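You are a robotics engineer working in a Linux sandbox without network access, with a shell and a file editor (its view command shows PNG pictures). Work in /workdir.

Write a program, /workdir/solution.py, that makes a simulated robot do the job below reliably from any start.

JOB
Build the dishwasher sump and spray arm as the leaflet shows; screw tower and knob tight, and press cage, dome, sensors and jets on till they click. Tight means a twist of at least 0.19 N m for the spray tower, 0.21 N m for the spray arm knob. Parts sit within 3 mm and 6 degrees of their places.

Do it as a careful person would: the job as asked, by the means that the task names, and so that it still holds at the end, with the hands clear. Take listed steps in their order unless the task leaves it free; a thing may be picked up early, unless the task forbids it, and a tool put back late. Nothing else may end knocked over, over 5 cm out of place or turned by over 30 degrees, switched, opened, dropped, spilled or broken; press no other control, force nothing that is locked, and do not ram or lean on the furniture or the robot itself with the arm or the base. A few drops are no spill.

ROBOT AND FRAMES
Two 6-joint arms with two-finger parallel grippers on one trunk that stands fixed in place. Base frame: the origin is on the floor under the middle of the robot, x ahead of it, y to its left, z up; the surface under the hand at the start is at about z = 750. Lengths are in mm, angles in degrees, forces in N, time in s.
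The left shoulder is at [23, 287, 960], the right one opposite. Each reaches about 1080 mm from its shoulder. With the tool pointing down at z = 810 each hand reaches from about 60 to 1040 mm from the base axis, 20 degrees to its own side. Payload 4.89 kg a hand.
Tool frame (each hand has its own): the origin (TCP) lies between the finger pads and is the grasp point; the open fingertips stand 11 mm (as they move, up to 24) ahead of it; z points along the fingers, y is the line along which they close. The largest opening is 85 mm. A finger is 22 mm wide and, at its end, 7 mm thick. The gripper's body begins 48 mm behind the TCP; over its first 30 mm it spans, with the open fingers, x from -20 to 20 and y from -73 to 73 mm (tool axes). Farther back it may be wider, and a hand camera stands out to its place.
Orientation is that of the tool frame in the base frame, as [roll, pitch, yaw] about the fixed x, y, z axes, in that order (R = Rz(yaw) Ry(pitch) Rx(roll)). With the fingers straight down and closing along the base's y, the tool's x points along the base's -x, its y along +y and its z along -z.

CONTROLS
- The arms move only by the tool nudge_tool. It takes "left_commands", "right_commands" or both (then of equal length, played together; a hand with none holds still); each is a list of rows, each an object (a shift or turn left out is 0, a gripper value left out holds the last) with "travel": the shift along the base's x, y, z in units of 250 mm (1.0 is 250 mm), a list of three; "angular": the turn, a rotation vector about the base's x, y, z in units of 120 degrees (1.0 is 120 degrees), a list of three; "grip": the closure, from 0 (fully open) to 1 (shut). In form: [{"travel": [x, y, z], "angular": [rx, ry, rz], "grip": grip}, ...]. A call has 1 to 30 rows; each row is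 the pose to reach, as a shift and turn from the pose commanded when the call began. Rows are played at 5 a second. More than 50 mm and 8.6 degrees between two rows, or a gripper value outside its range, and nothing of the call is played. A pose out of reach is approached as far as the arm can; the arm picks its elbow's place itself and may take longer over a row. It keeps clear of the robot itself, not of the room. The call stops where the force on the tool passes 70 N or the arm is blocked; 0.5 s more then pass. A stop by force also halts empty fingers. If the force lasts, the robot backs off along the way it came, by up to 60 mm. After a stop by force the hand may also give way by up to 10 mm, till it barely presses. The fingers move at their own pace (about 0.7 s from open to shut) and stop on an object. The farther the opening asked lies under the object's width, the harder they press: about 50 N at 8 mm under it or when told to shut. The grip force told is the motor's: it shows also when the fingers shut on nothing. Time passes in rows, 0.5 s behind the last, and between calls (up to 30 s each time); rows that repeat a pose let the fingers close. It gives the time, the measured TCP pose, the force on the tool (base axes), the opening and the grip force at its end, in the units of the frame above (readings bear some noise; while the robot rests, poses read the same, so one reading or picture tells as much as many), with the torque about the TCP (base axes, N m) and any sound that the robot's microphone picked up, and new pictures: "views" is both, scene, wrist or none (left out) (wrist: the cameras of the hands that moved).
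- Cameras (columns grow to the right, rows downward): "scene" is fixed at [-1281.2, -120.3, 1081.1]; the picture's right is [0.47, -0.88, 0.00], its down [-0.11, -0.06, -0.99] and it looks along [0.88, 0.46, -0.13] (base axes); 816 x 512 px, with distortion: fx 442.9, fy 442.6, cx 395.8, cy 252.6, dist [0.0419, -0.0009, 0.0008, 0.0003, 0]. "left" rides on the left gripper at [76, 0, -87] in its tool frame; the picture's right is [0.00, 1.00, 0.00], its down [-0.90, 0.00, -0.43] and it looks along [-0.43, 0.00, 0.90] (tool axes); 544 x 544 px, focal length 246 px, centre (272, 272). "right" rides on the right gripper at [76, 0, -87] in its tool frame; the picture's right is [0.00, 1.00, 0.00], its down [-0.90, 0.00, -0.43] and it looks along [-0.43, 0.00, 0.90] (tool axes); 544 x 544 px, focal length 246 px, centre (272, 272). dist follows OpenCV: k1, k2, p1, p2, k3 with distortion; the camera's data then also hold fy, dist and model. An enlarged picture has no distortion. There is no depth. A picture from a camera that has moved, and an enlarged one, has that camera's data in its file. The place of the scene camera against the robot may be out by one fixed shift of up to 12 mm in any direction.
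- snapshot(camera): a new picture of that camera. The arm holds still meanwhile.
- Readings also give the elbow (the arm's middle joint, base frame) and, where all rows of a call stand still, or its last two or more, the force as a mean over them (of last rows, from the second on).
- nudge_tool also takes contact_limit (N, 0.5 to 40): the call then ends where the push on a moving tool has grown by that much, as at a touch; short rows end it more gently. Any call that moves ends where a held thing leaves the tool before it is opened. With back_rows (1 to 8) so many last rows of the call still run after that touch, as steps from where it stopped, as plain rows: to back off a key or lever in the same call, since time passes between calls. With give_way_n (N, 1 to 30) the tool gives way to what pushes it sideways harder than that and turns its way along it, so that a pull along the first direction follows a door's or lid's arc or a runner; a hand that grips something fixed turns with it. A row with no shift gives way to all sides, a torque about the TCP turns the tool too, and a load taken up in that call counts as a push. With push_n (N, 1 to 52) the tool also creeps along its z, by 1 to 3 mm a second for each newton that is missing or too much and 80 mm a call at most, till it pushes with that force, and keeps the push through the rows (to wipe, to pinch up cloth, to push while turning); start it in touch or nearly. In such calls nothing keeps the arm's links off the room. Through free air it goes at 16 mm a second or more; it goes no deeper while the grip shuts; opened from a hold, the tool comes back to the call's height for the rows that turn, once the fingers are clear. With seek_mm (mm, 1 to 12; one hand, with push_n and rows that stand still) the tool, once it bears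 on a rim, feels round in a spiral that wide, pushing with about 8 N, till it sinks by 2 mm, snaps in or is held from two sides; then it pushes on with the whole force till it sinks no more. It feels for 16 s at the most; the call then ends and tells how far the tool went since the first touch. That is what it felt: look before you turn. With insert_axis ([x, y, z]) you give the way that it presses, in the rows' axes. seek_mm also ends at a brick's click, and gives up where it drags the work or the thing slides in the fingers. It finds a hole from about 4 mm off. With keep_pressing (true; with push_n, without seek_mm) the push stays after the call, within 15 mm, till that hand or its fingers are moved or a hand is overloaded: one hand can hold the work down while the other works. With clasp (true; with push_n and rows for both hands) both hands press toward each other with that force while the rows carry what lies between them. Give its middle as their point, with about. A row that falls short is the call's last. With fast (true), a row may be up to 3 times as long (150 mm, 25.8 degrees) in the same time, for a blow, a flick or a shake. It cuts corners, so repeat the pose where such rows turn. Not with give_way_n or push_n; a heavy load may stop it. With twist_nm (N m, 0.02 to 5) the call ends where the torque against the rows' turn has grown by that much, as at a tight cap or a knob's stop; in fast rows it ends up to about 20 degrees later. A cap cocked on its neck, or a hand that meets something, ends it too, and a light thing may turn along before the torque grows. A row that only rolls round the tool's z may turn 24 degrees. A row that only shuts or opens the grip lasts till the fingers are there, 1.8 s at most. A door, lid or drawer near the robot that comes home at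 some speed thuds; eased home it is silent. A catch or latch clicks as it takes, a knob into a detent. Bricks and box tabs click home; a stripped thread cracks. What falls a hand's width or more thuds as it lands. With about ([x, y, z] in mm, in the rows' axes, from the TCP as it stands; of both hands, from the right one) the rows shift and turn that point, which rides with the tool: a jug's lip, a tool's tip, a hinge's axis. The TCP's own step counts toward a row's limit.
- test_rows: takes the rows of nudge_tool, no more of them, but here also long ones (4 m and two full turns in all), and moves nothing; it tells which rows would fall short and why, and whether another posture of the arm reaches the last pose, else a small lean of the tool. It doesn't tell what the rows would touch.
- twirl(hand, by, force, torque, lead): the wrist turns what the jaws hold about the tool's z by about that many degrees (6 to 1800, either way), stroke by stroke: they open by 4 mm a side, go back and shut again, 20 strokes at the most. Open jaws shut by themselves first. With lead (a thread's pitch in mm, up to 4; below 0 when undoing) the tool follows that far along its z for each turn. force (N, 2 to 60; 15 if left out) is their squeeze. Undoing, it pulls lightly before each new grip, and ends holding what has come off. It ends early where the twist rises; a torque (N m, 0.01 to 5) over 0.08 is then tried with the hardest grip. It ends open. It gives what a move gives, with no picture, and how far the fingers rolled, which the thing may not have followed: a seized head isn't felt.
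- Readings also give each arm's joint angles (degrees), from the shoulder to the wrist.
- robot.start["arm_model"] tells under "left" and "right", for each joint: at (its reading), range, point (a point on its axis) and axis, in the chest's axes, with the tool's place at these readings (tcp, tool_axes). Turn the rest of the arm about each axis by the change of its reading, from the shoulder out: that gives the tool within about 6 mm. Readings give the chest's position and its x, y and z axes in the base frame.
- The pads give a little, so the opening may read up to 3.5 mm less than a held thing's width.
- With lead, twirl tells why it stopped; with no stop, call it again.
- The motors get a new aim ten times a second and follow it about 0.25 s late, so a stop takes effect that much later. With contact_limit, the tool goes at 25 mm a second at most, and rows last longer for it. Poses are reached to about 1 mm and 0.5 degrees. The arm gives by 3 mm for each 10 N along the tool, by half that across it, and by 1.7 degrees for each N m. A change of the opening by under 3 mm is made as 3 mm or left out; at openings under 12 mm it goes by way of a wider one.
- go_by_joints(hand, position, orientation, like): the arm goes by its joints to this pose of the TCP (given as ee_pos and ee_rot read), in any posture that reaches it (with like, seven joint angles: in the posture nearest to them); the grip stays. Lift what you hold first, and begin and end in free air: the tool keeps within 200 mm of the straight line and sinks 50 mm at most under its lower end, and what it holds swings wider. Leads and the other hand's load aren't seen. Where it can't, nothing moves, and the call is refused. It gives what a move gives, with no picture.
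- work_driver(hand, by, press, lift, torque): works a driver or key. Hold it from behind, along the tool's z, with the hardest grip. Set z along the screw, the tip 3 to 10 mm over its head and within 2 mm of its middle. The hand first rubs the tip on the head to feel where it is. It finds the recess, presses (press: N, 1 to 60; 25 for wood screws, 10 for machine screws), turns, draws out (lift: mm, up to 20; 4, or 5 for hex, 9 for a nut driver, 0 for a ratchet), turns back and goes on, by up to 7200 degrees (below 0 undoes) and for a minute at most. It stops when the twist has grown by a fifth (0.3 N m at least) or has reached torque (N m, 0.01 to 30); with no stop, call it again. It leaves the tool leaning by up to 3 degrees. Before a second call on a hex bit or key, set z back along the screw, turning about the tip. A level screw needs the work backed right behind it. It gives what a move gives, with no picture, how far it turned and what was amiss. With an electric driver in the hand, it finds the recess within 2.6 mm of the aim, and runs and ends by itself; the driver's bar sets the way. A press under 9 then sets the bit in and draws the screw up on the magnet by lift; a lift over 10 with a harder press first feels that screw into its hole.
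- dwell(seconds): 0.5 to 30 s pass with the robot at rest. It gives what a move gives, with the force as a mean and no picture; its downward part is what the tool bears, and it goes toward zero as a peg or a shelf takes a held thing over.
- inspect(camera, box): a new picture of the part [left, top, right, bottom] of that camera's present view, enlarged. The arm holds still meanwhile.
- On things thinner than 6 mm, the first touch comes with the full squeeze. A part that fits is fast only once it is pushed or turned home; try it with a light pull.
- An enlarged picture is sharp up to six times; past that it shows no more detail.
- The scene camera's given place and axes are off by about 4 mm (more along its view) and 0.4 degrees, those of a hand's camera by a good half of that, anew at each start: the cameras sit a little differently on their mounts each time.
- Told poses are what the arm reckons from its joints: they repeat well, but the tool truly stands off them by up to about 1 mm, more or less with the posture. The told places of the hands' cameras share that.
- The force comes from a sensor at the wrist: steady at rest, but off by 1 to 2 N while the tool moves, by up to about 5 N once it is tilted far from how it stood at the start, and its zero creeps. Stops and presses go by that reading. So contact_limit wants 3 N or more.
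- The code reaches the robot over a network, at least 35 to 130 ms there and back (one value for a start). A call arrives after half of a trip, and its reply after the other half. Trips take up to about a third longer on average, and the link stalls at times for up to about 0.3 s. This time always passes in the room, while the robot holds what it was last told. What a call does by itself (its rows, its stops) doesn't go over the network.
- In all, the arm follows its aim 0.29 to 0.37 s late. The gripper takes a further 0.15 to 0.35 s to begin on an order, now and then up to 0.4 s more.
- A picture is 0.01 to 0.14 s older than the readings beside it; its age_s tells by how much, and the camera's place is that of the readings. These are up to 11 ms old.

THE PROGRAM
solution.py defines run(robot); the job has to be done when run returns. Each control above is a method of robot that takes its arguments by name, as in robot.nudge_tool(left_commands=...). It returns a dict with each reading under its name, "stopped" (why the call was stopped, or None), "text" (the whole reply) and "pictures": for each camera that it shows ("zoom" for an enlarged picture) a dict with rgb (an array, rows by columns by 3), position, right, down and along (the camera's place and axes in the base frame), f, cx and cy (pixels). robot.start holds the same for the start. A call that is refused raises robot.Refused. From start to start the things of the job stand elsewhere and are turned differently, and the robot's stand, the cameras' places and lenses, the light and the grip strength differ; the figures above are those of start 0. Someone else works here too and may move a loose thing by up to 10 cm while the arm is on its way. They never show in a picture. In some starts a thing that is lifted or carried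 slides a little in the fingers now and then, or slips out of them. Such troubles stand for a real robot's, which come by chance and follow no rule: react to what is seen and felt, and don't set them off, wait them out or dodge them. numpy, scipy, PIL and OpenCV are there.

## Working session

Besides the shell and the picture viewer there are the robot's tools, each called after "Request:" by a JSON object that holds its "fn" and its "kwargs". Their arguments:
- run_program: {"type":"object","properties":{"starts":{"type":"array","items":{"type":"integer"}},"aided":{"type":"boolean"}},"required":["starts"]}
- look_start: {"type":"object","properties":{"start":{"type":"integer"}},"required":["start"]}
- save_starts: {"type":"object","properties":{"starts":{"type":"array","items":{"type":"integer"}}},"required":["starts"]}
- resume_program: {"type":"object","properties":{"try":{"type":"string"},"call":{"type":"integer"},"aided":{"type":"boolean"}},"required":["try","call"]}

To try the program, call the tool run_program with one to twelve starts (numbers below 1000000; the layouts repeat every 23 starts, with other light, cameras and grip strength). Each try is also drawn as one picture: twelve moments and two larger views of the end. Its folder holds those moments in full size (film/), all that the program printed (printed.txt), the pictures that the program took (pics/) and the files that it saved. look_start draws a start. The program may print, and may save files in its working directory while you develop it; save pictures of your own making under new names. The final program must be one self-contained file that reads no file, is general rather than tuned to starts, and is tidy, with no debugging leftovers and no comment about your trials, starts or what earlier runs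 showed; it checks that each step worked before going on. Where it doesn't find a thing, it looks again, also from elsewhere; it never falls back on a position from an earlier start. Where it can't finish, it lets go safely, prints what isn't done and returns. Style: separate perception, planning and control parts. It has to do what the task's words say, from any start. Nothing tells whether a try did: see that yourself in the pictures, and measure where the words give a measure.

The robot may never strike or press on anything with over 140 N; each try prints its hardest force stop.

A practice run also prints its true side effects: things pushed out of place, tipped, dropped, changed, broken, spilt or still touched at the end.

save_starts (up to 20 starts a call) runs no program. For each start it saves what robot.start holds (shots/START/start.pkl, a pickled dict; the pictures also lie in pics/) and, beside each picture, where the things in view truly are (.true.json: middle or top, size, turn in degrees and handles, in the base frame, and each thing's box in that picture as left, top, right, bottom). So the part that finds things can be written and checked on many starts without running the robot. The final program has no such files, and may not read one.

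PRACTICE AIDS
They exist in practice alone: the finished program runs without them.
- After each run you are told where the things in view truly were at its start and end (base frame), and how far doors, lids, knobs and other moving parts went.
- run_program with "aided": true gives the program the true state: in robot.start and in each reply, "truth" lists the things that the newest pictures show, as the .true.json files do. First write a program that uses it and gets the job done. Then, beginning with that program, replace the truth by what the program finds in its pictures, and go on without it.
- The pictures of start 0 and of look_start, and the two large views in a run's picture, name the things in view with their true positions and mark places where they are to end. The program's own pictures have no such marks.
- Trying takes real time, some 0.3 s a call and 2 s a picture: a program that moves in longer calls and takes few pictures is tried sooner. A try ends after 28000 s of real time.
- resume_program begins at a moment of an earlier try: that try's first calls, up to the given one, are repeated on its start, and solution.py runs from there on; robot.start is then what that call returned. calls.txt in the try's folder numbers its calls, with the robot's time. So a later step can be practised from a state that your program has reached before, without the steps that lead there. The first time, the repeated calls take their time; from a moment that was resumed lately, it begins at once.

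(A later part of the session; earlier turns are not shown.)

```bash
cd /workdir && cat src/e_planning.py
```

```text
from d_scene import *  # DEV
# ======================================================================================
# Planning
# ======================================================================================


def tool_pose(position, yaw, lean=0.0):
    """Tool pose with the fingers down, then leant forward (away from the camera) and turned by yaw."""
    return shift(position) @ turn(Z * yaw) @ turn(-Y * lean) @ FINGERS_DOWN


class Linkage:
    """Kinematics of one arm, from the model that the robot gives."""

    def __init__(self, model, chest):
        real = [index for index, axis in enumerate(model["axis"]) if any(axis)]
        self.at, self.range = np.array(model["at"])[real], np.array(model["range"])[real]
        self.points = carry(chest, np.array(model["point"])[real])
        self.axes = unit(np.array(model["axis"])[real] @ chest[:3, :3].T)
        self.tool = shift(model["tcp"])
        self.tool[:3, :3] = Rotation.from_matrix(np.array(model["tool_axes"]).T).as_matrix()
        self.tool = chest @ self.tool
        self.offset = (origin(self.tool) - self.points[0]) @ self.axes[1] * np.sign(
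            self.axes[1] @ np.cross(Z, origin(self.tool) - self.points[0]))

    def bearing(self, position):
        """Direction of the arm's plane when the tool hangs at a position."""
        x, y, _ = position - self.points[0]
        return math.degrees(math.atan2(y, x) - math.asin(np.clip(self.offset / math.hypot(x, y), -1, 1)))

    def split(self, tool):
        """A tool's turn as its swing away from straight down and its yaw, within the wrist's range."""
        lean = swing(-Z, tool[:3, 2])
        yaw = heading(turn(-lean) @ tool @ FINGERS_DOWN)
        bearing = self.bearing(origin(tool))
        return lean, bearing + wrap(yaw - bearing)

    def between(self, start, end, step, angle_step):
        """Poses along a straight way from one pose to another that the wrist can follow."""
        (lean0, yaw0), (lean1, yaw1) = self.split(start), self.split(end)
        way = origin(end) - origin(start)
        count = math.ceil(max(np.linalg.norm(way) / step,
                              (np.linalg.norm(lean1 - lean0) + abs(yaw1 - yaw0)) / angle_step, 1))
        return [shift(origin(start) + t * way) @ turn(lean0 + t * (lean1 - lean0))
                @ turn(Z * (yaw0 + t * (yaw1 - yaw0))) @ FINGERS_DOWN for t in np.arange(1, count + 1) / count]

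    def forward(self, joints):
        pose, points, axes = np.eye(4), [], []
        for point, axis, angle in zip(self.points, self.axes, joints - self.at):
            points.append(carry(pose, point))
            axes.append(pose[:3, :3] @ axis)
            pose = pose @ turn(axis * angle, point)
        return pose @ self.tool, np.array(points), np.array(axes)

    def reach(self, tool):
        """The places of the joints with the tool at a pose; None if that is not within easy reach."""
        joints = self.at.copy()
        swivel = self.bearing(origin(tool)) - self.bearing(origin(self.tool))
        joints[0] += swivel * self.axes[0][2]
        joints[5] += (self.split(tool)[1] - self.split(self.tool)[1] - swivel) * self.axes[5][2]
        for _ in range(40):
            pose, points, axes = self.forward(joints)
            miss = np.hstack([origin(tool) - origin(pose), 4 * rotation_vector(tool @ inverse(pose))])
            if np.linalg.norm(miss) < 1:
                within = (joints > self.range[:, 0] + 12) & (joints < self.range[:, 1] - 12)
                return points if within.all() and 20 < abs(joints[4]) < 160 else None
            slopes = np.hstack([np.radians(np.cross(axes, origin(pose) - points)), 4 * axes]).T
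            step = np.linalg.solve(slopes.T @ slopes + 0.05 * np.eye(6), slopes.T @ miss)
            joints += step / max(1, np.abs(step).max() / 15)
            joints[2] = max(joints[2], 5)
        return None


def swept_boxes(width, opening, margin):
    """The room that the hand takes as it shuts from an opening to a width, with a margin on its outer sides."""
    shut, wide = hand_boxes(width + 0.8), hand_boxes(opening)
    boxes = np.stack([np.minimum(shut, wide)[..., 0], np.maximum(shut, wide)[..., 1]], axis=-1)
    growth = np.tile([[-margin, margin], [-margin, margin], [0, 1.2]], (len(boxes), 1, 1))
    growth[0:6:2, 1, 1] = growth[1:6:2, 1, 0] = 0
    growth[6:] = (-4, 4)
    return boxes + growth


def rise_over(tool, boxes, points):
    """How far boxes that are lowered from above stop over a tool pose, as they meet the first of some points."""
    up = np.where(abs(tool[2, :3]) < 1e-6, 1e-6, tool[2, :3])
    steps = (carry(inverse(tool), points) / up).T[..., None]
    near, far = np.sort(boxes / up[:, None], axis=-1).T
    enter, leave = (steps - far[:, None]).max(axis=0), (steps - near[:, None]).min(axis=0)
    return leave[enter < leave].max(initial=-math.inf)


def weakness(tool, width, ends):
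    """The cost of a grip that has too little of the line between two points well on its pads."""
    x, _, z = carry(inverse(tool), line(*ends, 0.5)[0]).T
    inset = np.minimum(11 - abs(x), 18.5 - abs(z - fingertip(width) + 18.5))
    length = np.linalg.norm(ends[1] - ends[0])
    held = np.clip(inset / 3, 0, 1).mean() * length
    return 30 * max(0, 1 - held / min(length - 1.5, 11)) ** 2 if held > 2 else math.inf


def resting_leans(shape, pose):
    """The leans of the hand at which a part, held at a pose in the tool frame, can be put down; each with a cost."""
    if abs(pose[1, 2]) > 0.5:
        return [(24, 0)]
    stand = math.degrees(math.atan2(pose[0, 2], -pose[2, 2]))
    leans = [(0, stand), (3, stand - math.copysign(shape.tipping / 2, stand)),
             (20, wrap(stand + 90)), (20, wrap(stand - 90))]
    return [(cost, lean) for cost, lean in leans if -75 <= lean <= 55]


@dataclass
class Grip:
    """How a part sits in the hand."""
    pose: np.ndarray            # of the part, in the tool frame
    width: float
    opening: float              # to come and to go with
    direct: bool                # whether it can be seated like this; if not, it is put down to be taken anew

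    def raised(self, tool, rise):
        """The tool's pose and the grip, when the part is taken higher up."""
        higher = shift(Z * rise) @ tool
        return higher, replace(self, pose=inverse(higher) @ tool @ self.pose)


class Planner:
    """Finds poses and ways for one arm that keep it clear of all that is in the scene."""

    def __init__(self, scene, linkage, camera):
        self.scene, self.linkage, self.camera = scene, linkage, camera
        self.failed = []

    def rise(self, tool, boxes, points):
        """How much higher than a pose the hand has to stay to be clear of the floor and of some points."""
        corners = carry(tool, corners_of(boxes)).reshape(-1, 3)
        (left, front, low), (right, back, _) = corners.min(axis=0), corners.max(axis=0)
        x, y, z = points.T
        near = points[(z > low) & (x > left) & (x < right) & (y > front) & (y < back)]
        return max(0, rise_over(tool, boxes, near), (self.scene.floor(corners) - corners[:, 2]).max())

    def wall_gap(self, tool, opening, joints=None):
        wall = inverse(self.scene.wall)
        gap = carry(wall @ tool, corners_of(hand_boxes(opening)))[..., 0].min() - 5
        return gap if joints is None else min(gap, (carry(wall, joints[3:])[:, 0] - LINK_RADII).min())

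    def is_free(self, tool, opening):
        """Whether the arm reaches a pose with its links clear of wall, bench, leaflet and trunk."""
        joints = self.linkage.reach(tool) if self.wall_gap(tool, opening) > 0 else None
        if joints is None or self.wall_gap(tool, opening, joints) < 0:
            return False
        links = joints[3:]
        room = np.min([links[:, 2] - self.scene.table - 50, -carry(inverse(self.scene.leaflet.pose), links)[:, 1],
                       np.hypot(*links[:, :2].T) - TRUNK_RADIUS], axis=0)
        return bool((room > LINK_RADII).all())

    def awkwardness(self, tool, yaw):
        """What it costs to be turned away from a yaw, to lean, and to come near a pose that has failed."""
        lean, own = self.linkage.split(tool)
        tried = sum(np.linalg.norm(origin(tool) - origin(pose)) < 15
                    and np.linalg.norm(rotation_vector(tool @ inverse(pose))) < 20 for pose in self.failed)
        return abs(wrap(own - yaw)) / 150 + np.linalg.norm(lean) / 15 + 3 * tried

    def route(self, start, end, opening, load=None):
        """Corners of a way: up, across at a safe height and clear of the wall, and down. The load is a held body."""
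        boxes = hand_boxes(opening)
        if load:
            points = carry(inverse(start), load.points)
            boxes = np.vstack([boxes, [np.column_stack([points.min(axis=0), points.max(axis=0)])]])
        boxes += (-8, 8)
        height = max(start[2, 3], end[2, 3])
        corners = [shift(Z * (height - pose[2, 3])) @ pose for pose in (start, end)]
        lack = -min(self.wall_gap(pose, opening, self.linkage.reach(pose))
                    for pose in self.linkage.between(*corners, 60, 15))
        if lack > 3:
            corners[1:1] = [shift(self.scene.wall[:3, 0] * (lack + 5)) @ pose for pose in corners]
        poses = [pose for pair in zip(corners, corners[1:]) for pose in self.linkage.between(*pair, 15, 8)]
        points = self.scene.obstacles(load)
        lowest = min(carry(pose, corners_of(boxes))[..., 2].min() for pose in poses)
        rise = max(self.scene.table + TRAVEL_HEIGHT - lowest, *(self.rise(pose, boxes, points) for pose in poses))
        return [shift(Z * rise) @ pose for pose in corners] + [end]

    def cheapest(self, tools, yaw, boxes, points, opening, most, limit=math.inf):
        """Of some tool poses the free one that costs least, if under a limit: its cost, the pose, and its rise."""
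        best = (limit, None, 0)
        for cost, tool in sorted(((self.awkwardness(tool, yaw), tool) for tool in tools), key=lambda pair: pair[0]):
            if cost >= best[0]:
                break
            rise = self.rise(tool, boxes, points)
            cost += 4 * rise / most
            if rise <= most and cost < best[0] and self.is_free(shift(Z * rise) @ tool, opening):
                best = (cost, tool, rise)
        return best

    def sighting(self, point, height, yaw, slant, lean):
        """The tool pose with the camera at a height over a point, and set back from it by a slant."""
        tool = tool_pose(point + height * (Z - ring(1, yaw)[0] * math.tan(math.radians(slant))), yaw, lean)
        return shift(-tool[:3, :3] @ origin(self.camera.mount)) @ tool

    def viewpoint(self, point, height, opening, slant=0, yaw=None):
        """A free tool pose that is as near to such a sighting as can be; None if there is none."""
        yaw = self.scene.forward if yaw is None else yaw
        tools = [self.sighting(point, height, angle, slant + extra, max(0, slant - 20) + extra)
                 for angle in yaw + np.arange(0, 360, 15) for extra in ((0, -15, 15, -30) if slant <= 20 else (0, 10))]
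        _, tool, rise = self.cheapest(tools, yaw, hand_boxes(opening) + (-12, 12), self.scene.obstacles(), opening, 120)
        return None if tool is None else shift(Z * rise) @ tool

    def put(self, grip, poses, points, yaw, most, limit=math.inf):
        """Of some poses for a held part, the one that suits the hand best, as `cheapest` gives it."""
        boxes = swept_boxes(grip.width, grip.opening, 1.2)
        return self.cheapest([pose @ inverse(grip.pose) for pose in poses], yaw, boxes, points, grip.opening, most, limit)

    def seat(self, part, grip, points, most):
        """How to bring a held part to its place."""
        home, kind = self.scene.home(part), part.kind
        yaw = self.scene.forward
        if kind.fit == "screw":
            yaw = self.linkage.bearing(origin(home)) + STROKE
        if kind.fit == "jet":
            yaw = heading(home) + 180 * (part.place[0] < 0)
        first = 0 if kind.period else yaw - self.linkage.split(home @ inverse(grip.pose))[1]
        poses = [home @ turn(Z * angle) for angle in first + np.arange(0, 360, kind.period or 15)]
        return self.put(grip, poses, points, yaw, most)

    def free_spots(self, part, points):
        """The places of the nearer tray that lie farthest from some points."""
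        tray = self.scene.trays[self.scene.side_of(part.body.middle)]
        spots = grid(120, 10) + Z * TRAY_FLOOR
        spots = carry(tray.pose, spots[(abs(spots[:, :2]) < TRAY_SIZE / 2 - 30).all(axis=1)])
        room = np.array([np.hypot(*(points - place)[:, :2].T).min() for place in spots])
        return [spots[index] for index in peaks(room, spots, 6, 25) if room[index] > part.kind.shape.radius + 8]

    def set_down(self, part, grip, spots, points, limit=math.inf):
        """How to put a held part down on a free spot: upright if it can be, else on its side."""
        shape, best = part.kind.shape, (limit, None, 0)
        for penalty, lean in resting_leans(shape, grip.pose):
            pose = tool_pose((0, 0, 0), self.scene.forward, lean) @ grip.pose
            pose = shift(-carry(pose, shape.middle)) @ pose
            pose = shift(-Z * carry(pose, shape.points)[:, 2].min()) @ pose
            for extra, place in zip(penalty + np.arange(len(spots)) / 4, spots):
                if extra + abs(lean) / 15 < best[0]:
                    poses = [shift(place) @ turn(Z * angle) @ pose for angle in range(0, 360, 30)]
                    cost, tool, rise = self.put(grip, poses, points, self.scene.forward,
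                                                5 if tilt(pose) > 45 else 2, best[0] - extra)
                    best = best if tool is None else (cost + extra, tool, rise)
        return best

    def holds(self, part):
        """The ways to set the pads on a part: its pose, the width, the line of contact, how low to reach, the yaws."""
        kind, pose = part.kind, part.body.pose
        if part.upright or tilt(pose) > 168:
            pose = turn(swing(pose[:3, 2], Z if part.upright else -Z), part.body.middle) @ pose
        along = math.degrees(math.atan2(pose[1, 2], pose[0, 2]))
        for hold in kind.holds:
            ends = carry(pose, [(*hold.at, hold.low), (*hold.at, hold.high)])
            if hold.closing is not None:
                closing = pose @ turn(Z * hold.closing)
                yaws = [heading(closing) - 90, heading(closing) + 90] if abs(closing[2, 0]) < 0.2 else []
            elif abs(pose[2, 2]) > 0.999:
                yaws = self.scene.forward + np.arange(0, 360, 15)
            else:
                yaws = [along, along + 180]
            yield pose, hold.width, ends, ends[:, 2].min() - 7 * math.hypot(*pose[:2, 2]), yaws
        spread = (carry(pose, kind.solid) - part.body.middle) @ ring(1, along)[0]
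        if abs(pose[2, 2]) < 0.6 and np.ptp(spread) < FULL_OPENING - 15:
            middle = part.body.middle + ring(1, along)[0] * (spread.min() + spread.max()) / 2
            yield pose, np.ptp(spread), [middle - 5 * Z, middle + 3 * Z], middle[2] - 7, [along - 90, along + 90]

    def grips(self, part, direct):
        """Tool poses at a part, the cheapest first, each with the least cost to come, a grip and a line of contact."""
        leans, slides = range(-45, 46, 15) if direct else range(-75, 51, 15), (0, -4, 4, -8, 8)
        if direct and part.kind.fit == "screw":
            leans, slides = (0,), (0,)
        options = []
        for pose, width, ends, lowest, yaws in self.holds(part):
            for yaw, lean, slide in itertools.product(yaws, leans, slides):
                tool = tool_pose(np.mean(ends, axis=0), yaw, lean) @ shift(0, 0, 6 - fingertip(width))
                corner = carry(tool, [(x, 0, fingertip(width)) for x in (-11, 11)])[:, 2].min()
                tool = shift(slide * ring(1, yaw)[0] + Z * (lowest - corner)) @ tool
                cost = self.awkwardness(tool, self.scene.forward) + abs(slide) / 5
                to_come = abs(lean) / 15 if direct else min(
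                    (penalty + abs(rest) / 15 for penalty, rest in resting_leans(part.kind.shape, inverse(tool) @ pose)),
                    default=math.inf)
                options += [(cost + (6 - play) / 2, to_come, tool, ends,
                             Grip(inverse(tool) @ pose, width, min(width + 2 * play, FULL_OPENING), direct))
                            for play in (6, 4, 2.5)]
        return sorted(options, key=lambda option: option[0] + option[1])

    def best_grip(self, part, direct):
        """The tool's pose and the grip to take a part with, to seat it or else to put it down; None if there is none."""
        points = self.scene.obstacles(part.body)
        spots = [] if direct else self.free_spots(part, points)
        best, least, seats = None, math.inf, {}
        for cost, to_come, tool, ends, grip in self.grips(part, direct):
            if cost + to_come >= least:
                break
            if self.wall_gap(tool, grip.opening) < 0:
                continue
            boxes = swept_boxes(grip.width, grip.opening, 2.5)
            rise = max(self.rise(tool, boxes, points), self.rise(tool, boxes, carry(tool @ grip.pose, part.kind.solid)))
            tool, grip = grip.raised(tool, rise)
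            if cost + to_come + weakness(tool, grip.width, ends) >= least or not self.is_free(tool, grip.opening):
                continue
            if direct:
                key = (grip.opening, *grip.pose[:3, 0 if part.kind.period else 2:].round(1).ravel())
                extra, seat, rise = seats[key] = seats.get(key) or self.seat(part, grip, points, 30)
                choices = [(extra + (rise - lift), *grip.raised(tool, lift))
                           for lift in np.linspace(max(0, rise - 3.5), rise, 3)]
            else:
                extra, seat, _ = self.set_down(part, grip, spots, points, least - cost)
                choices = [(extra, tool, grip)]
            for extra, tool, grip in choices if seat is not None else ():
                if cost + extra + weakness(tool, grip.width, ends) < least:
                    best, least = (tool, grip), cost + extra + weakness(tool, grip.width, ends)
        note("grip", part.kind.name, least, best and (best[1].opening, self.linkage.split(best[0])[1], np.linalg.norm(self.linkage.split(best[0])[0]), origin(best[1].pose)))  # DEV
        return best

    def pick(self, part):
        return part.upright and self.best_grip(part, True) or self.best_grip(part, False)

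    def pressing(self, part):
        """The tool's pose with the fingertips on a part that is home, and their opening."""
        height, opening, closing = part.kind.press
        tool = tool_pose(Z * (height + fingertip(opening)), closing - 90)
        grip = Grip(inverse(tool), opening, opening, True)
        return self.seat(part, grip, self.scene.obstacles(part.body), 2)[1], opening

    def blade_grip(self, angle):
        """The tool's pose to take the mounted spray arm by its nearer blade, for a turn by an angle."""
        arm = level(self.scene.arm.body.pose)
        ends = carry(arm, [(side * BLADE_HOLD.at[0], 0, BLADE_HOLD.low + fingertip(BLADE_HOLD.width)) for side in (-1, 1)])
        place = min(ends, key=lambda end: np.linalg.norm(end - self.linkage.points[0]))
        yaw = self.linkage.bearing(place) - angle / 2
        return tool_pose(place, yaw + wrap(heading(arm) - yaw, 180))


def clear_angle(scene, part):
    """The angle to turn the mounted spray arm to, if it overhangs a loose part; else None."""
    def gaps(angle, parts):
        blades = carry(scene.home(scene.arm) @ turn(Z * angle), thinned(400, SPRAY_ARM.points)[0])
        return [np.hypot(*(blades - other.body.middle)[:, :2].T).min() for other in parts]

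    if scene.arm.mount is None or gaps(heading(scene.arm.mount), [part])[0] > 65:
        return None
    loose = [other for other in scene.parts if other.state == "loose" and other.body]
    return max(range(-60, 61, 5), key=lambda angle: np.minimum(gaps(angle, [part, part, *loose]), 80).sum() - abs(angle) / 5)
```

```bash
cd /workdir && cat src/f_control.py
```

```text
from e_planning import *  # DEV
# ======================================================================================
# Control
# ======================================================================================


class Setback(Exception):
    """A step has gone wrong; it may work after a new look."""


class Hand:
    """One arm with its gripper and camera."""

    def __init__(self, robot, side):
        self.robot, self.side, self.clicks = robot, side, 0
        self.read(robot.start)
        self.aim = self.pose
        chest = shift(robot.start["chest position"])
        chest[:3, :3] = np.array(robot.start["chest axes"]).T
        self.linkage = Linkage(robot.start["arm_model"][side], chest)
        self.camera = Camera(robot.start["pictures"][side], self.pose)

    def read(self, reply):
        self.pose = shift(reply[self.side + "_ee_pos"])
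        self.pose[:3, :3] = Rotation.from_euler("xyz", reply[self.side + "_ee_rot"], degrees=True).as_matrix()
        self.opening = reply[self.side + "_grip_width"]
        self.force = np.array(reply.get(self.side + "_mean force", reply[self.side + "_wrist_force"]))
        self.torque = np.array(reply[self.side + "_torque"])
        self.clicks += sum(row.count("snap") + row.count("click")
                           for row in reply["text"].splitlines() if row.startswith("heard"))

    def commands(self, poses, opening=None):
        rows = [{"travel": ((origin(pose) - origin(self.aim)) / 250).tolist(),
                 "angular": (rotation_vector(pose @ inverse(self.aim)) / 120).tolist()} for pose in poses]
        if opening is not None:
            for row in rows:
                row["grip"] = float(np.clip(1 - opening / FULL_OPENING, 0, 1))
        return {self.side + "_commands": rows}

    def play(self, poses, opening=None, **options):
        """Goes through poses; tells whether it got to the last one without a stop."""
        for first in range(0, len(poses), 20):
            batch = poses[first:first + 20]
            reply = self.robot.nudge_tool(**self.commands(batch, opening), **options)
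            self.read(reply)
            self.aim = self.pose if reply["stopped"] else batch[-1]
            if reply["stopped"]:
                return False
        return True

    def move(self, *targets, step=40, rest=1, **options):
        """Goes to poses in straight lines, and rests at each for some rows."""
        return self.play([pose for start, end in zip([self.aim, *targets], targets)
                          for pose in self.linkage.between(start, end, step, 8) + [end] * rest], **options)

    def lower(self, height, step=2, limit=4):
        """Goes straight down to a measured height, unless it touches something first."""
        return self.move(shift(Z * (height - self.pose[2, 3])) @ self.aim, step=step, rest=0, contact_limit=limit)

    def lift(self, distance):
        """Goes straight up, slowly, into free air."""
        self.move(shift(Z * distance) @ self.aim, step=10, rest=2)
        self.aim = self.pose

    def settle(self, target, point):
        """Trims the aim till a point of the tool is measured, seen from above, where a nearby pose has it."""
        self.move(shift(carry(target, point) - carry(self.pose, point)) @ turn(
            rotation_vector(target @ inverse(self.pose)), carry(self.aim, point)) @ self.aim, step=10)
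        for _ in range(4):
            miss = (carry(target, point) - carry(self.pose, point)) * (1, 1, 0)
            if np.linalg.norm(miss) < 0.3:
                break
            self.play([shift(0.8 * miss) @ self.aim] * 2)

    def set_opening(self, opening):
        self.play([self.aim], opening)

    def look(self, point, radius):
        """An enlarged view of a ball around a point."""
        size, local = self.camera.size, carry(inverse(self.pose @ self.camera.mount), point)
        stretch = np.linalg.norm(local) / local[2] ** 2
        half = int(np.clip(self.camera.focal * radius * stretch, size / 12, size / 2))
        middle = np.clip(size / 2 + self.camera.focal * local[:2] / local[2], half, size - half).astype(int)
        box = [*(middle - half).tolist(), *(middle + half).tolist()]
        picture = self.robot.inspect(camera=self.side, box=box)["pictures"]["zoom"]
        return View(picture, self.camera, self.pose, self.opening)


def lower_together(hands, distances):
    """Lowers both hands in one call; tells whether that went without a stop."""
    count, commands = math.ceil(max(map(abs, distances)) / 2) or 1, {}
    for hand, distance in zip(hands, distances):
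        poses = [shift(-Z * distance * min(1, row / count)) @ hand.aim for row in range(1, count + 3)]
        commands.update(hand.commands(poses))
        hand.aim = poses[-1]
    reply = hands[0].robot.nudge_tool(**commands)
    for hand in hands:
        hand.read(reply)
        hand.aim = hand.pose if reply["stopped"] else hand.aim
    return not reply["stopped"]


class Worker:
    """What one hand can do in the scene: look, take, seat, press and screw."""
    TIGHT = 0.33

    def __init__(self, hand, scene):
        self.hand, self.scene = hand, scene
        self.planner = Planner(scene, hand.linkage, hand.camera)
        self.part = self.grip = self.seen = None

    def check_load(self):
        """Notes where the held part is, or that it has left the fingers."""
        part = self.part
        if part:
            part.body.pose = self.hand.pose @ self.grip.pose
            if self.hand.opening < self.grip.width - 4:
                self.part = None
                part.lose()
                raise Setback("it slipped out of the fingers")

    def travel(self, target, opening=None):
        hand = self.hand
        step = origin(target) - origin(hand.aim)
        if np.linalg.norm(step[:2]) < 6 and np.linalg.norm(rotation_vector(target @ inverse(hand.aim))) < 6:
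            way = [target]
        else:
            way = self.planner.route(hand.aim, target, max(hand.opening, opening or 0), self.part and self.part.body)
        if opening is not None and abs(opening - hand.opening) > 1:
            if len(way) > 1:
                hand.move(way.pop(0), rest=0)
            hand.set_opening(opening)
        arrived = hand.move(*way, target, step=30 if self.part else 40)
        hand.aim = hand.pose
        self.check_load()
        if not arrived or np.linalg.norm(origin(target) - origin(hand.pose)) > 6:
            self.planner.failed.append(target)
            raise Setback("the arm did not get to its goal")

    def observe(self, point, height, radius, slant=0, yaw=None):
        tool = self.planner.viewpoint(point, height, self.hand.opening, slant, yaw)
        if tool is None:
            raise Setback("there is no room to look at it")
        self.travel(tool)
        return self.hand.look(point, radius)

    def park(self):
        self.travel(tool_pose(PARKING[self.hand.side], 0))

    def calibrate(self):
        """Looks at the housing from four sides to learn how the camera sits; tells how well that fits."""
        centre, views = origin(self.scene.housing.pose) + Z * 50, []
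        for height, yaw, slant, lean in ((200, 125, 0, -10), (190, 35, 35, 15), (200, -55, 0, -10), (300, 0, -10, 0)):
            self.travel(self.planner.sighting(centre, height, self.scene.forward + yaw, slant, lean))
            views.append(self.hand.look(centre, 115))
        return calibrate(self.scene.housing, views)

    def locate(self, part):
        """Looks at a loose part from above, and from the side too unless it plainly stands upright."""
        shape, centre = part.kind.shape, part.body.middle
        view = self.observe(centre, max(200, 1.4 * shape.radius), max(110, shape.radius + 20))
        self.scene.update(view, centre, 110, part)
        if not part.body:
            raise Setback("it is not where it was")
        others = self.scene.bodies(part.body)
        if tilt(part.body.pose) > 1 or match(part.body, view, others) < 0.45:
            centre, radius = part.body.middle, max(35, 1.5 * shape.reach)
            views = [self.observe(centre, 140 + shape.reach, radius)]
            yaw = self.planner.linkage.split(self.hand.pose)[1]
            views.append(self.observe(centre, 120 + shape.reach, radius, 35, yaw + 45))
            score = pin_down(part.kind, part.body, views, others)
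            note("pinned", score, part.body.middle, tilt(part.body.pose))  # DEV
            if score < 0.25:
                self.scene.mistakes.append((shape, centre))
                part.lose()
                raise Setback("a closer look does not show it")

    def home_in(self, part, tool):
        """Looks at a part that is about to be taken, and gives the tool pose that suits where it is now."""
        before = Body(part.kind.shape, part.body.pose)
        view = self.hand.look(part.body.middle, np.clip(1.3 * before.shape.reach, 40, 120))
        score = follow(part.kind, part.body, view, self.scene.bodies(part.body))
        note("home in", score, part.body.middle - before.middle, heading(part.body.pose @ inverse(before.pose)))  # DEV
        if score < 0.2 or np.linalg.norm(part.body.middle - before.middle) > 3.5:
            part.body.pose = before.pose
            raise Setback("it has moved")
        return part.body.pose @ inverse(before.pose) @ tool

    def pick(self, part):
        hand = self.hand
        plan = self.planner.pick(part)
        if not plan:
            raise Setback("there is no room for the fingers")
        tool, grip = plan
        tips = Z * fingertip(grip.width)
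        clearance = part.body.points[:, 2].max() + 18 - carry(tool, tips)[2]
        self.travel(shift(Z * clearance) @ tool, grip.opening)
        tool = self.home_in(part, tool)
        hand.settle(shift(Z * clearance) @ tool, tips)
        if not hand.lower(tool[2, 3], 4, 5) and hand.pose[2, 3] > tool[2, 3] + 1.5:
            self.planner.failed.append(tool)
            raise Setback("the fingers met something on the way down")
        tool = self.home_in(part, tool)
        if np.linalg.norm((carry(tool, tips) - carry(hand.pose, tips))[:2]) > 1:
            hand.settle(tool, tips)
        hand.set_opening(0)
        note("gripped", hand.opening, grip.width, hand.force)  # DEV
        if not -3.5 < hand.opening - grip.width < 2:
            hand.set_opening(grip.opening)
            self.planner.failed.append(tool)
            raise Setback("the fingers did not close on it as they should")
        grip.pose = shift(carry(inverse(hand.pose) @ tool, tips) * (1, 0, 1) - tips) @ grip.pose
        self.part, self.grip, self.seen, part.state = part, grip, grip.pose, "held"
        self.check_load()
        self.check_grip(self.look_at_load(), 1.5)
        hand.lift(clearance)
        self.check_load()

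    def look_at_load(self):
        return self.hand.look(self.part.body.middle, np.clip(1.3 * self.part.kind.shape.reach, 55, 120))

    def check_grip(self, view, tolerance=0.8):
        """Sees whether the held part has slid between the pads; tells whether it has."""
        kind = self.part.kind
        score, pose = fit_in_hand(kind, view, self.seen)
        slide = seen_apart(kind.shape, view, view.tool @ pose, view.tool @ self.seen)
        note("in hand", score, slide, origin(pose) - origin(self.grip.pose), rotation_vector(pose @ inverse(self.grip.pose)))  # DEV
        if score > 0.25:
            if slide > tolerance:
                self.grip.pose = pose
            self.seen = pose if slide > 0.8 or tolerance > 0.8 else self.seen
        self.check_load()
        return score > 0.25 and slide > tolerance

    def release(self):
        """Lets go of the held part and rises clear of it."""
        part, self.part = self.part, None
        self.hand.set_opening(self.grip.opening)
        self.hand.lift(part.body.points[:, 2].max() + 30 - carry(self.hand.pose, Z * fingertip(self.grip.width))[2])

    def put_down(self):
        """Puts the held part down on a free spot of a tray."""
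        part, hand = self.part, self.hand
        for _ in range(3):
            points = self.scene.obstacles(part.body)
            _, tool, rise = self.planner.set_down(part, self.grip, self.planner.free_spots(part, points), points)
            if tool is None:
                raise Setback("there is no room to put it down")
            self.travel(shift(Z * (rise + 15)) @ tool)
            if not self.check_grip(self.look_at_load(), 1.5):
                break
        hand.lower(tool[2, 3] + (rise or -1.5))
        self.check_load()
        self.release()
        if tilt(part.body.pose) < part.kind.shape.tipping or part.kind.shape is BALL:
            foot = origin(level(part.body.pose))
            part.body.pose = shift(Z * (self.scene.floor(foot) - foot[2])) @ level(part.body.pose)
        part.state = "loose"

    def find_housing(self):
        """Looks for the housing, and for the spray arm on it, from high above."""
        scene = self.scene
        for yaw in (0, 60, -60):
            view = self.observe(origin(scene.housing.pose) + Z * 60, 310, 240, 5, scene.forward + yaw)
            if (scene.follow_housing(view) or scene.follow_housing(view, anywhere=True)) \
                    and (scene.arm.mount is None or scene.follow_arm(view, anywhere=True)):
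                return
        raise Setback("the housing does not show")

    def follow_base(self, part, view):
        if not (self.scene.follow_arm if part in self.scene.jets else self.scene.follow_housing)(view):
            self.find_housing()
            return False
        return True

    def seating(self, part):
        """The tool's pose with the held part at its place, and how high over that the hand has to let go."""
        _, tool, rise = self.planner.seat(part, self.grip, self.scene.obstacles(part.body), part.kind.rest + 5)
        if tool is None:
            self.put_down()
            raise Setback("it has to be taken anew")
        return tool, rise

    def approach(self, part):
        """Brings the held part close over its place, with a look from higher up and one from there."""
        scene, hand = self.scene, self.hand
        tops = [other.body.points[:, 2].max() + 15 for other in scene.parts if other.mount is not None]
        clearance = max([scene.table + TRAVEL_HEIGHT + 8, *tops]) - scene.home(part)[2, 3]
        self.travel(shift(Z * clearance) @ self.seating(part)[0])
        self.follow_base(part, hand.look(scene.base(part).middle, scene.base(part).shape.radius + 10))
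        for _ in range(4):
            hover = shift(Z * (part.kind.entry + 4)) @ self.seating(part)[0]
            self.travel(hover)
            view = self.look_at_load()
            self.check_grip(view)
            if self.follow_base(part, view):
                tool, rise = self.seating(part)
                goal, foot = shift(Z * (part.kind.entry + 4)) @ tool, origin(self.grip.pose)
                if np.linalg.norm(carry(goal, foot) - carry(hover, foot)) < 3 \
                        and np.linalg.norm(rotation_vector(goal @ inverse(hover))) < 3:
                    hand.settle(goal, foot)
                    self.check_load()
                    return tool, rise
        raise Setback("it does not stay in line with its place")

    def seat(self, part):
        """Puts the held part into its place and lets go."""
        kind, hand = part.kind, self.hand
        tool, rise = self.approach(part)
        rest = tool[2, 3] + max(kind.rest, rise)
        bottom = rest - (12 if kind.fit == "jet" else 0 if rise > kind.rest else 3 if kind.rest else 1.2)
        hand.lower(bottom)
        note("inserted", hand.pose[2, 3] - tool[2, 3], rise, hand.force)  # DEV
        self.check_load()
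        if hand.pose[2, 3] > rest + 2.5:
            hand.play([hand.aim] * 2, push_n=10, seek_mm=3, insert_axis=[0, 0, -1])
            note("sought", hand.pose[2, 3] - tool[2, 3], hand.force)  # DEV
            hand.move(shift(Z * 0.3 * max(0, hand.force[2])) @ hand.aim)
            hand.aim = hand.pose
            hand.lower(min(bottom, hand.pose[2, 3] - 1))
            self.check_load()
        if hand.pose[2, 3] > rest + 2.5:
            hand.lift(kind.entry + 15)
            self.check_load()
            raise Setback("it does not go into its place")
        pose = inverse(self.scene.base(part).pose) @ part.body.pose
        part.mount = shift(part.place) @ shift(Z * kind.rest) @ turn(Z * heading(pose))
        part.state = "seated"
        if kind.fit == "screw":
            self.stroke(part)
        self.release()
        self.scene.restack()

    def check_seat(self, part):
        """Looks whether a part sits in its place; if not, it counts as loose again."""
        scene, centre = self.scene, part.body.middle
        radius = np.clip(part.kind.shape.reach + 25, 60, 230)
        if np.linalg.norm(origin(self.hand.pose) - centre) > 150:
            view = self.observe(centre, 160 + radius / 2, radius)
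        else:
            view = self.hand.look(centre, radius)
        if not (scene.follow_arm(view) if part is scene.arm else self.follow_base(part, view)):
            view = self.observe(part.body.middle, 160 + radius / 2, radius)
        pose = scene.seen_on_seat(part, view)
        if pose is None:
            part.lose()
            raise Setback("it does not show in its place")
        offset = inverse(scene.home(part)) @ pose
        askew = abs(wrap(heading(offset), part.kind.period)) if part.kind.period and part is not scene.arm else 0
        if np.linalg.norm(offset[:2, 3]) > 2.5 or askew > 4.5:
            part.state, part.mount, part.body.pose = "loose", None, pose
            raise Setback("it sits askew")

    def press(self, part):
        """Presses a seated part home with the fingertips, harder and harder, till it clicks or is down."""
        hand = self.hand
        tool, opening = self.planner.pressing(part)
        if tool is None:
            raise Setback("there is no room to press it")
        self.travel(shift(Z * (part.kind.rest + 10)) @ tool, opening)
        hand.lower(tool[2, 3] - 4)
        for force in (25, 40, 52):
            hand.play([hand.aim] * 7, push_n=force)
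            height = hand.pose[2, 3] - tool[2, 3]
            note("pressed", force, height, hand.force, hand.clicks)  # DEV
            home = hand.clicks > 0 if part.kind.fit == "click" else height < 1.5 and force > 25
            if home or abs(height) > 8:
                break
        hand.lift(45)
        if not home or abs(height) > 3:
            raise Setback("it has not gone home")

    def stroke(self, part):
        """Screws the held part on, down its thread, as far as the wrist goes; tells whether it has met its seat."""
        hand, start = self.hand, self.hand.aim
        linkage, twist = hand.linkage, hand.torque[2]
        yaw = linkage.split(hand.pose)[1]
        span = yaw - linkage.bearing(origin(start)) + STROKE
        poses = [shift(-Z * (1 + part.kind.pitch * angle / 360)) @ turn(-Z * angle, origin(start)) @ start
                 for angle in np.linspace(0, span, math.ceil(span / 8) + 1)[1:]]
        free = all(hand.play(poses[first:first + 20], twist_nm=0.12) and hand.torque[2] - twist < 0.13
                   for first in range(0, len(poses), 20))
        part.turned += yaw - linkage.split(hand.pose)[1]
        note("stroke", part.turned, free, hand.torque[2] - twist, hand.force, hand.pose[2, 3] - start[2, 3])  # DEV
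        return not free

    def tighten(self, zero):
        """Turns the held part on in small steps; tells whether the twist has reached the mark."""
        hand = self.hand
        hand.move(shift(-Z * 4) @ hand.aim)
        for angle in range(2, 90, 2):
            hand.play([turn(-Z * 2, origin(hand.aim)) @ hand.aim] * 2)
            twist = hand.torque[2] - zero
            note("tighten", angle, twist, hand.force)  # DEV
            if twist > self.TIGHT or angle > 30 and twist < 0.1:
                break
        hand.move(shift(Z * 4) @ hand.aim)
        return twist > self.TIGHT

    def screw(self, part):
        """Screws a seated part on, stroke by stroke, and tightens it."""
        kind, hand, hold = part.kind, self.hand, part.kind.holds[0]
        whole = 360 * kind.rest / kind.pitch
        home = origin(self.scene.home(part))

        def take(yaw):
            height = kind.rest * max(0, 1 - part.turned / whole) + hold.low + 0.5 + fingertip(hold.width)
            return tool_pose(home + Z * height, hand.linkage.bearing(home) + yaw)

        self.travel(shift(Z * (kind.shape.height - hold.low + 15)) @ take(STROKE), hold.width + 10)
        met = False
        while part.turned < whole + 800:
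            tool = take(60 if met else STROKE)
            hand.move(shift(origin(hand.aim) - origin(tool)) @ tool)
            hand.settle(shift(Z * (hand.pose[2, 3] - tool[2, 3])) @ tool, np.zeros(3))
            hand.lower(tool[2, 3], 4, 6)
            zero = hand.torque[2]
            hand.set_opening(0 if met else hold.width - 2)
            if abs(hand.opening - hold.width) > 3:
                break
            tight = met and self.tighten(zero)
            met = not met and self.stroke(part)
            hand.set_opening(hold.width + 10)
            if tight:
                hand.lift(kind.shape.height + 10)
                if part.turned < whole - 400:
                    raise Setback("it has seized before it was down")
                return
        hand.set_opening(hold.width + 10)
        hand.lift(kind.shape.height + 10)
        raise Setback("it does not get tight")

    def turn_arm(self, angle):
        """Turns the mounted spray arm, by one of its blades, to an angle against the housing."""
        scene, hand = self.scene, self.hand
        for _ in range(4):
            self.find_housing()
            by = wrap(angle - heading(scene.arm.mount), 180)
            if abs(by) < 2.5:
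                return
            tool = self.planner.blade_grip(by)
            self.travel(shift(Z * 45) @ tool, BLADE_HOLD.width + 18)
            if hand.lower(tool[2, 3], 4):
                hand.set_opening(BLADE_HOLD.width - 2)
                axis, count = origin(scene.home(scene.arm)), math.ceil(abs(by) / 4)
                hand.play([turn(Z * by * min(1, row / count), axis) @ hand.aim for row in range(1, count + 3)])
                hand.set_opening(BLADE_HOLD.width + 18)
                scene.arm.mount = scene.arm.mount @ turn(Z * by)
                scene.restack()
            hand.lift(50)
        raise Setback("the spray arm does not stay where it is turned to")
```

```bash
cd /workdir && cat build.py dev_log.py show.py t16.py t17.py vis.py
```

```text
"""build.py [dev [TRY CALL]] -> solution.py"""
import sys,glob
dev=len(sys.argv)>1
out=[]
for f in sorted(glob.glob('/workdir/src/[a-z]_*.py')):
    t=''.join(l for l in open(f) if '# DEV' not in l or (dev and l.lstrip().startswith('note('))).strip('\n')
    out.append(t)
if dev: out.append(f"RESUME = {(sys.argv[2],int(sys.argv[3])) if len(sys.argv)>3 else None}\n"+open('/workdir/dev_log.py').read())
open('/workdir/solution.py','w').write('\n\n\n'.join(out).rstrip('\n')+'\n')
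import pickle, time, os
np.set_printoptions(precision=1, suppress=True, linewidth=250)
DEV = dict(job=None, calls=0, pending=None, n=0, t=0)
def _fmt(x):
    if isinstance(x, (float, np.floating)): return f'{x:.2f}'
    if isinstance(x, (tuple, list)): return '(' + ' '.join(map(_fmt, x)) + ')'
    return str(x)
def note(*things): print(f'  [{DEV["calls"]} p{DEV["n"]}]', *map(_fmt, things))
def _state(job):
    sc = job.scene
    return dict(H=sc.housing.pose, frame=sc.frame, wall=sc.wall, trays={k: b.pose for k, b in sc.trays.items()},
        holders=[(k, b.pose) for k, b in zip(sc.trays, sc.holders)], busy=set(job.busy),
        parts=[(p.state, p.body and p.body.pose, p.mount, p.turned) for p in sc.parts],
        cams={k: (h.camera.mount, h.camera.grey, h.aim) for k, h in job.hands.items()},
        held={k: (w.part and sc.parts.index(w.part), w.grip and vars(w.grip), w.seen) for k, w in job.workers.items()})
def _restore(job, S):
    job.use_scene(Scene(Body(HOUSING, S['frame']))); sc = job.scene; sc.housing.pose = S['H']; sc.wall = S['wall']; job.busy = S['busy']
    sc.trays = {k: Body(TRAY, p) for k, p in S['trays'].items()}; sc.holders = [Body(HOLDERS[k][0], p) for k, p in S['holders']]
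    for p, (st, pose, mount, turned) in zip(sc.parts, S['parts']):
        p.state, p.body, p.mount, p.turned = st, None if pose is None else Body(p.kind.shape, pose), mount, turned
    for k, (m, g, aim) in S['cams'].items(): h = job.hands[k]; h.camera.mount, h.camera.grey, h.aim = m, g, aim
def _flush():
    if DEV['pending'] is None: return
    v, side = DEV['pending']; DEV['pending'] = None; job = DEV['job']
    if not job.scene: return
    with open('views.pkl', 'ab') as f:
        pickle.dump(dict(n=DEV['n'], call=DEV['calls'], side=side, tool=v.tool, opening=v.opening, mount=v.camera.mount, grey=v.camera.grey, state=_state(job),
            pic=dict(jpg=cv2.imencode('.jpg', v.rgb[..., ::-1], [1, 95])[1], f=v.focal, cx=v.centre[0] + .5, cy=v.centre[1] + .5)), f)
class _Robot:
    def __init__(s, r): s.r = r; s.start = r.start; s.Refused = r.Refused
    def __getattr__(s, name):
        def call(**k):
            _flush(); DEV['calls'] += 1; rep = getattr(s.r, name)(**k)
            if name != 'inspect':
                DEV['t'] = rep.get('t', 0)
                for l in rep['text'].split('\n'):
                    if not l.startswith(('t:', 'left_', 'right_', 'chest', 'head pan')) and 'joints allow' not in l and 'as much as was asked' not in l and 'amount asked' not in l and l.strip(): note('>>', l[:230])
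            return rep
        return call
_look = Hand.look
def look(self, *a):
    v = _look(self, *a); DEV['n'] += 1; DEV['pending'] = (v, self.side); return v
Hand.look = look
_init = Job.__init__
def init(self, robot): DEV['job'] = self; _init(self, robot)
Job.__init__ = init
_persist = Job.persist
def persist(self, what, step, *a):
    if RESUME and (what == 'looking over the bench' or (a and isinstance(a[0], Part) and (a[0].state == 'done' or a[0].state == 'seated' and a[0].kind.fit == 'jet')) or (a and isinstance(a[0], list) and a[0][0].state == 'done')): return
    print(f'== {what} call {DEV["calls"]} t {DEV["t"]} cpu {time.process_time():.0f}')
    pickle.dump(_state(self), open(f'state{DEV["calls"]}.pkl', 'wb'))
    return _persist(self, what, step, *a)
Job.persist = persist
_set_up = Job.set_up
def set_up(self):
    if not RESUME: return _set_up(self)
    DEV['calls'] = RESUME[1]; _restore(self, pickle.load(open(f'/workdir/runs/{RESUME[0]}/state{RESUME[1]}.pkl', 'rb')))
Job.set_up = set_up
_run = run
def run(robot):
    try: _run(_Robot(robot))
    finally: _flush(); print('calls', DEV['calls'], 't', DEV['t'], 'cpu', round(time.process_time()))
"""show.py RUN n1 n2 ... : overlays of logged views -> tmp/o.png"""
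from vis import *
from d_scene import *
import sys,glob
def load_views(run):
    f=open(glob.glob(f'/workdir/runs/{run}*/views.pkl')[0],'rb'); V={}
    while True:
        try: l=pickle.load(f)
        except EOFError: return V
        V[l['n']]=l
def scene_of(S):
    sc=Scene(Body(HOUSING,S['frame'])); sc.housing.pose=S['H']; sc.wall=S['wall']
    sc.trays={k:Body(TRAY,p) for k,p in S['trays'].items()}; sc.holders=[Body(HOLDERS[k][0],p) for k,p in S['holders']]
    for p,(st,pose,mount,turned) in zip(sc.parts,S['parts']): p.state,p.body,p.mount=st,None if pose is None else Body(p.kind.shape,pose),mount
    return sc
def get(l):
    l['pic']['rgb']=cv2.imdecode(l['pic']['jpg'],1)[...,::-1].copy(); return view_of(l),scene_of(l['state'])
if __name__=='__main__':
    V=load_views(sys.argv[1]); ims=[]; args=[a for a in sys.argv[2:] if a[0]!='-']; ns=[]
    for a in args: ns+=list(range(int(a.split(':')[0]),int(a.split(':')[-1])+1))
    ns=[n for n in ns if n in V]
    for n in ns:
        v,sc=get(V[n]); ims.append(bgr(v) if '-r' in sys.argv else overlay(v,[b for b in sc.bodies() if v.depth(b.middle)>20],1,flip=True))
    sheet(ims,'tmp/o.png',min(len(ims),3 if len(ims)<=6 else 4),500 if len(ims)<=6 else 380,ns)
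from vis import *
from d_scene import *
import d_scene,time,sys
def build(s,verbose=False):
    D=survey(s); H=Body(HOUSING,D['H']['right']); sc=Scene(H); out=[]
    d_scene.note=lambda *a: out.append(a)
    sights=[]
    for side,sg in(('right',1),('left',-1)):
        v=views(D,'tray',side)[0]; ok=sc.add_tray(side,v); assert ok
        sights.append((v,carry(sc.frame,(sg*260,0,0)),290))
    t0=time.time()
    sc.discover([(views(D,'wide','right')[0],carry(sc.frame,(0,165,0)),120)],[sc.arm],sc.UPRIGHT); t1=time.time()
    rest=[p for p in sc.parts if p is not sc.arm]
    sc.discover(sights,rest,sc.UPRIGHT); t2=time.time(); sc.discover(sights,rest,sc.FALLEN); t3=time.time()
    bad=[]
    for p in sc.parts:
        tr=[np.array(t['centre']) for t in D['truth'] if NAMES.get(t['name'])==p.kind.name]
        if not p.body: bad.append((p.kind.name,'missing')); continue
        if tr:
            e=min(np.linalg.norm((p.body.middle-q)[:2]) for q in tr)
            if e>3 and not('jet' in p.kind.name and len(tr)<2): bad.append((p.kind.name,round(float(e),1),round(tilt(p.body.pose))))
    low=[(a[1],round(a[2],2),round(a[4])) for a in out if a[0]=='found' and (a[2]<.55 or a[1]=='spray arm')]
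    pickle.dump(dict(H=H.pose,wall=sc.wall,trays={k:b.pose for k,b in sc.trays.items()},holders=[b.pose for b in sc.holders],parts=[p.body and p.body.pose for p in sc.parts]),open(f'tmp/scene{s}.pkl','wb'))
    return f'{s} t{t1-t0:.0f} {t2-t1:.0f} {t3-t2:.0f} bad {bad} low {low}'
if __name__=='__main__':
    from multiprocessing import Pool
    cv2.setNumThreads(0); print('\n'.join(Pool(2).map(build,list(map(int,sys.argv[1:])) or range(92,115))))
from vis import *
from e_planning import *
import e_planning,time,sys
def load(s):
    D=pickle.load(open(f'tmp/scene{s}.pkl','rb')); sc=Scene(Body(HOUSING,D['H'])); sc.wall=D['wall']
    sc.trays={k:Body(TRAY,p) for k,p in D['trays'].items()}
    sc.holders=[Body(HOLDERS[k][0],p) for k,p in zip(('right','left'),D['holders'])]
    for p,q in zip(sc.parts,D['parts']): p.body=None if q is None else Body(p.kind.shape,q)
    S=pickle.load(open(f'shots/{s%23}/start.pkl','rb')); chest=shift(S['chest position']); chest[:3,:3]=np.array(S['chest axes']).T
    return sc,{k:Planner(sc,Linkage(S['arm_model'][k],chest),nominal()) for k in SIDES}
def desc(pl,T):
    lean,yaw=pl.linkage.split(T); return f'yaw{wrap(yaw-pl.scene.forward):5.0f} lean{lean@-ring(1,yaw+90)[0]:4.0f}'
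def job(s,verbose=False):
    sc,P=load(s); out=[]; log=[]
    e_planning.note=lambda *a: (log.append(a),)
    for p in sc.parts:
        for k in range(4):
            if not p.body: out.append(f'{s} {p.kind.name} missing'); break
            pl=P[sc.side_of(p.body.middle)]; t0=time.time()
            v=pl.viewpoint(p.body.middle,200,50); r=pl.pick(p); t=time.time()-t0
            if not r or v is None: out.append(f'{s} {p.kind.name} NO PLAN view {v is not None} t{t:.0f} tilt {tilt(p.body.pose):.0f} at {carry(inverse(sc.frame),p.body.middle)}'); break
            T,g=r; c=log[-1][2]
            pts=sc.obstacles(p.body)
            if g.direct: _,U,rise=pl.seat(p,g,pts,5)
            else: _,U,rise=pl.set_down(p,g,pl.free_spots(p,pts),pts)
            if verbose or c>4 or t>6 or not g.direct: out.append(f'{s} {p.kind.name:13s} t{t:4.1f} cost{c:5.1f} tilt{tilt(p.body.pose):4.0f} {desc(pl,T)} play {(g.opening-g.width)/2:.1f} w{g.width:.0f} foot{carry(g.pose,(0,0,-0))-Z*fingertip(g.width)} -> {desc(pl,U)} rise {rise:.1f} tilt {tilt(U@g.pose):.0f}')
            if g.direct: break
            p.body.pose=U@g.pose
            if tilt(p.body.pose)<20: p.body.pose=level(p.body.pose)
        p.mount=shift(p.place); p.state='done'; p.body=Body(p.kind.shape,sc.home(p))
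    return '\n'.join(out)
if __name__=='__main__':
    from multiprocessing import Pool
    cv2.setNumThreads(0)
    if len(sys.argv)==2: print(job(int(sys.argv[1]),True))
    else: print('\n'.join(x for x in Pool(2).map(job,list(map(int,sys.argv[1:])) or range(92,115),1) if x))
import sys; sys.path.insert(0,'/workdir/src')
import pickle
from c_perception import *
np.set_printoptions(precision=2,suppress=True,linewidth=200)
def T_of(p,R):
    T=np.eye(4);T[:3,:3]=R;T[:3,3]=p;return T
def nominal():
    c=Camera.__new__(Camera); c.focal=246.4; c.size=544; c.grey=np.full(3,.55)
    c.mount=T_of([75.8,0,-86.5],np.array([[0,1,0],[-0.9029,0,-0.43],[-0.43,0,0.9029]]).T); return c
def overlay(view,bodies,s=1,crop=None,flip=False):
    im=cv2.resize(np.ascontiguousarray(view.rgb[...,::-1]),None,fx=s,fy=s,interpolation=cv2.INTER_CUBIC)
    for b in bodies:
        p,t=visible_edges(b,view,[o for o in bodies if o is not b])
        for u,v in (view.project(carry(b.pose,p))+0.5)*s-0.5: cv2.circle(im,(int(round(u*16)),int(round(v*16))),10,(255,0,255),-1,cv2.LINE_AA,4)
    return im[::-1,::-1].copy() if flip else im
def sheet(ims,out,cols=4,s=None,labels=None):
    s=s or ims[0].shape[0]
    rows=(len(ims)+cols-1)//cols; M=np.zeros((rows*s,cols*s,3),np.uint8)
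    for k,im in enumerate(ims):
        im=cv2.resize(im,(s,s),interpolation=cv2.INTER_AREA)
        if labels: cv2.putText(im,str(labels[k]),(3,13),0,0.45,(0,0,255),1)
        M[k//cols*s:k//cols*s+s,k%cols*s:k%cols*s+s]=im
    cv2.imwrite(out,M)
def view_of(l):
    c=nominal(); c.mount=l['mount']; c.grey=l.get('grey',c.grey); return View(l['pic'],c,l['tool'],l['opening'])
def survey(s):
    import glob
    D=pickle.load(open(glob.glob(f'/workdir/runs/*_start{s}/survey.pkl')[0],'rb'))
    for side in('left','right'):
        H=Body(HOUSING,D['H'][side]); cols=[]
        for l in D['log']:
            if l['side']==side and l['tag']=='cal':
                v=view_of(l); P,_=visible_faces(H,v,()); cols.append(np.median(sample(v.smooth,v.project(P)[None])[0],0))
        for l in D['log']:
            if l['side']==side: l['grey']=np.median(cols,0)
    return D
def views(D,tag,side): return [view_of(l) for l in D['log'] if l['tag']==tag and l['side']==side]
NAMES={'overfill float':'float','check ball':'ball','float dome':'dome','ball cage':'cage','heat sensor':'heat sensor','turbidity sensor':'turbidity sensor','sump screen':'screen','diverter disc':'diverter disc','spray tower':'tower','fine filter':'fine filter','coarse filter':'coarse filter','arm bearing ring':'bearing ring','lower spray arm':'spray arm','spray arm knob':'knob','blue spray jet':'blue jet','orange spray jet':'orange jet'}
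def bgr(v): return np.ascontiguousarray(v.rgb[::-1,::-1,::-1])
```

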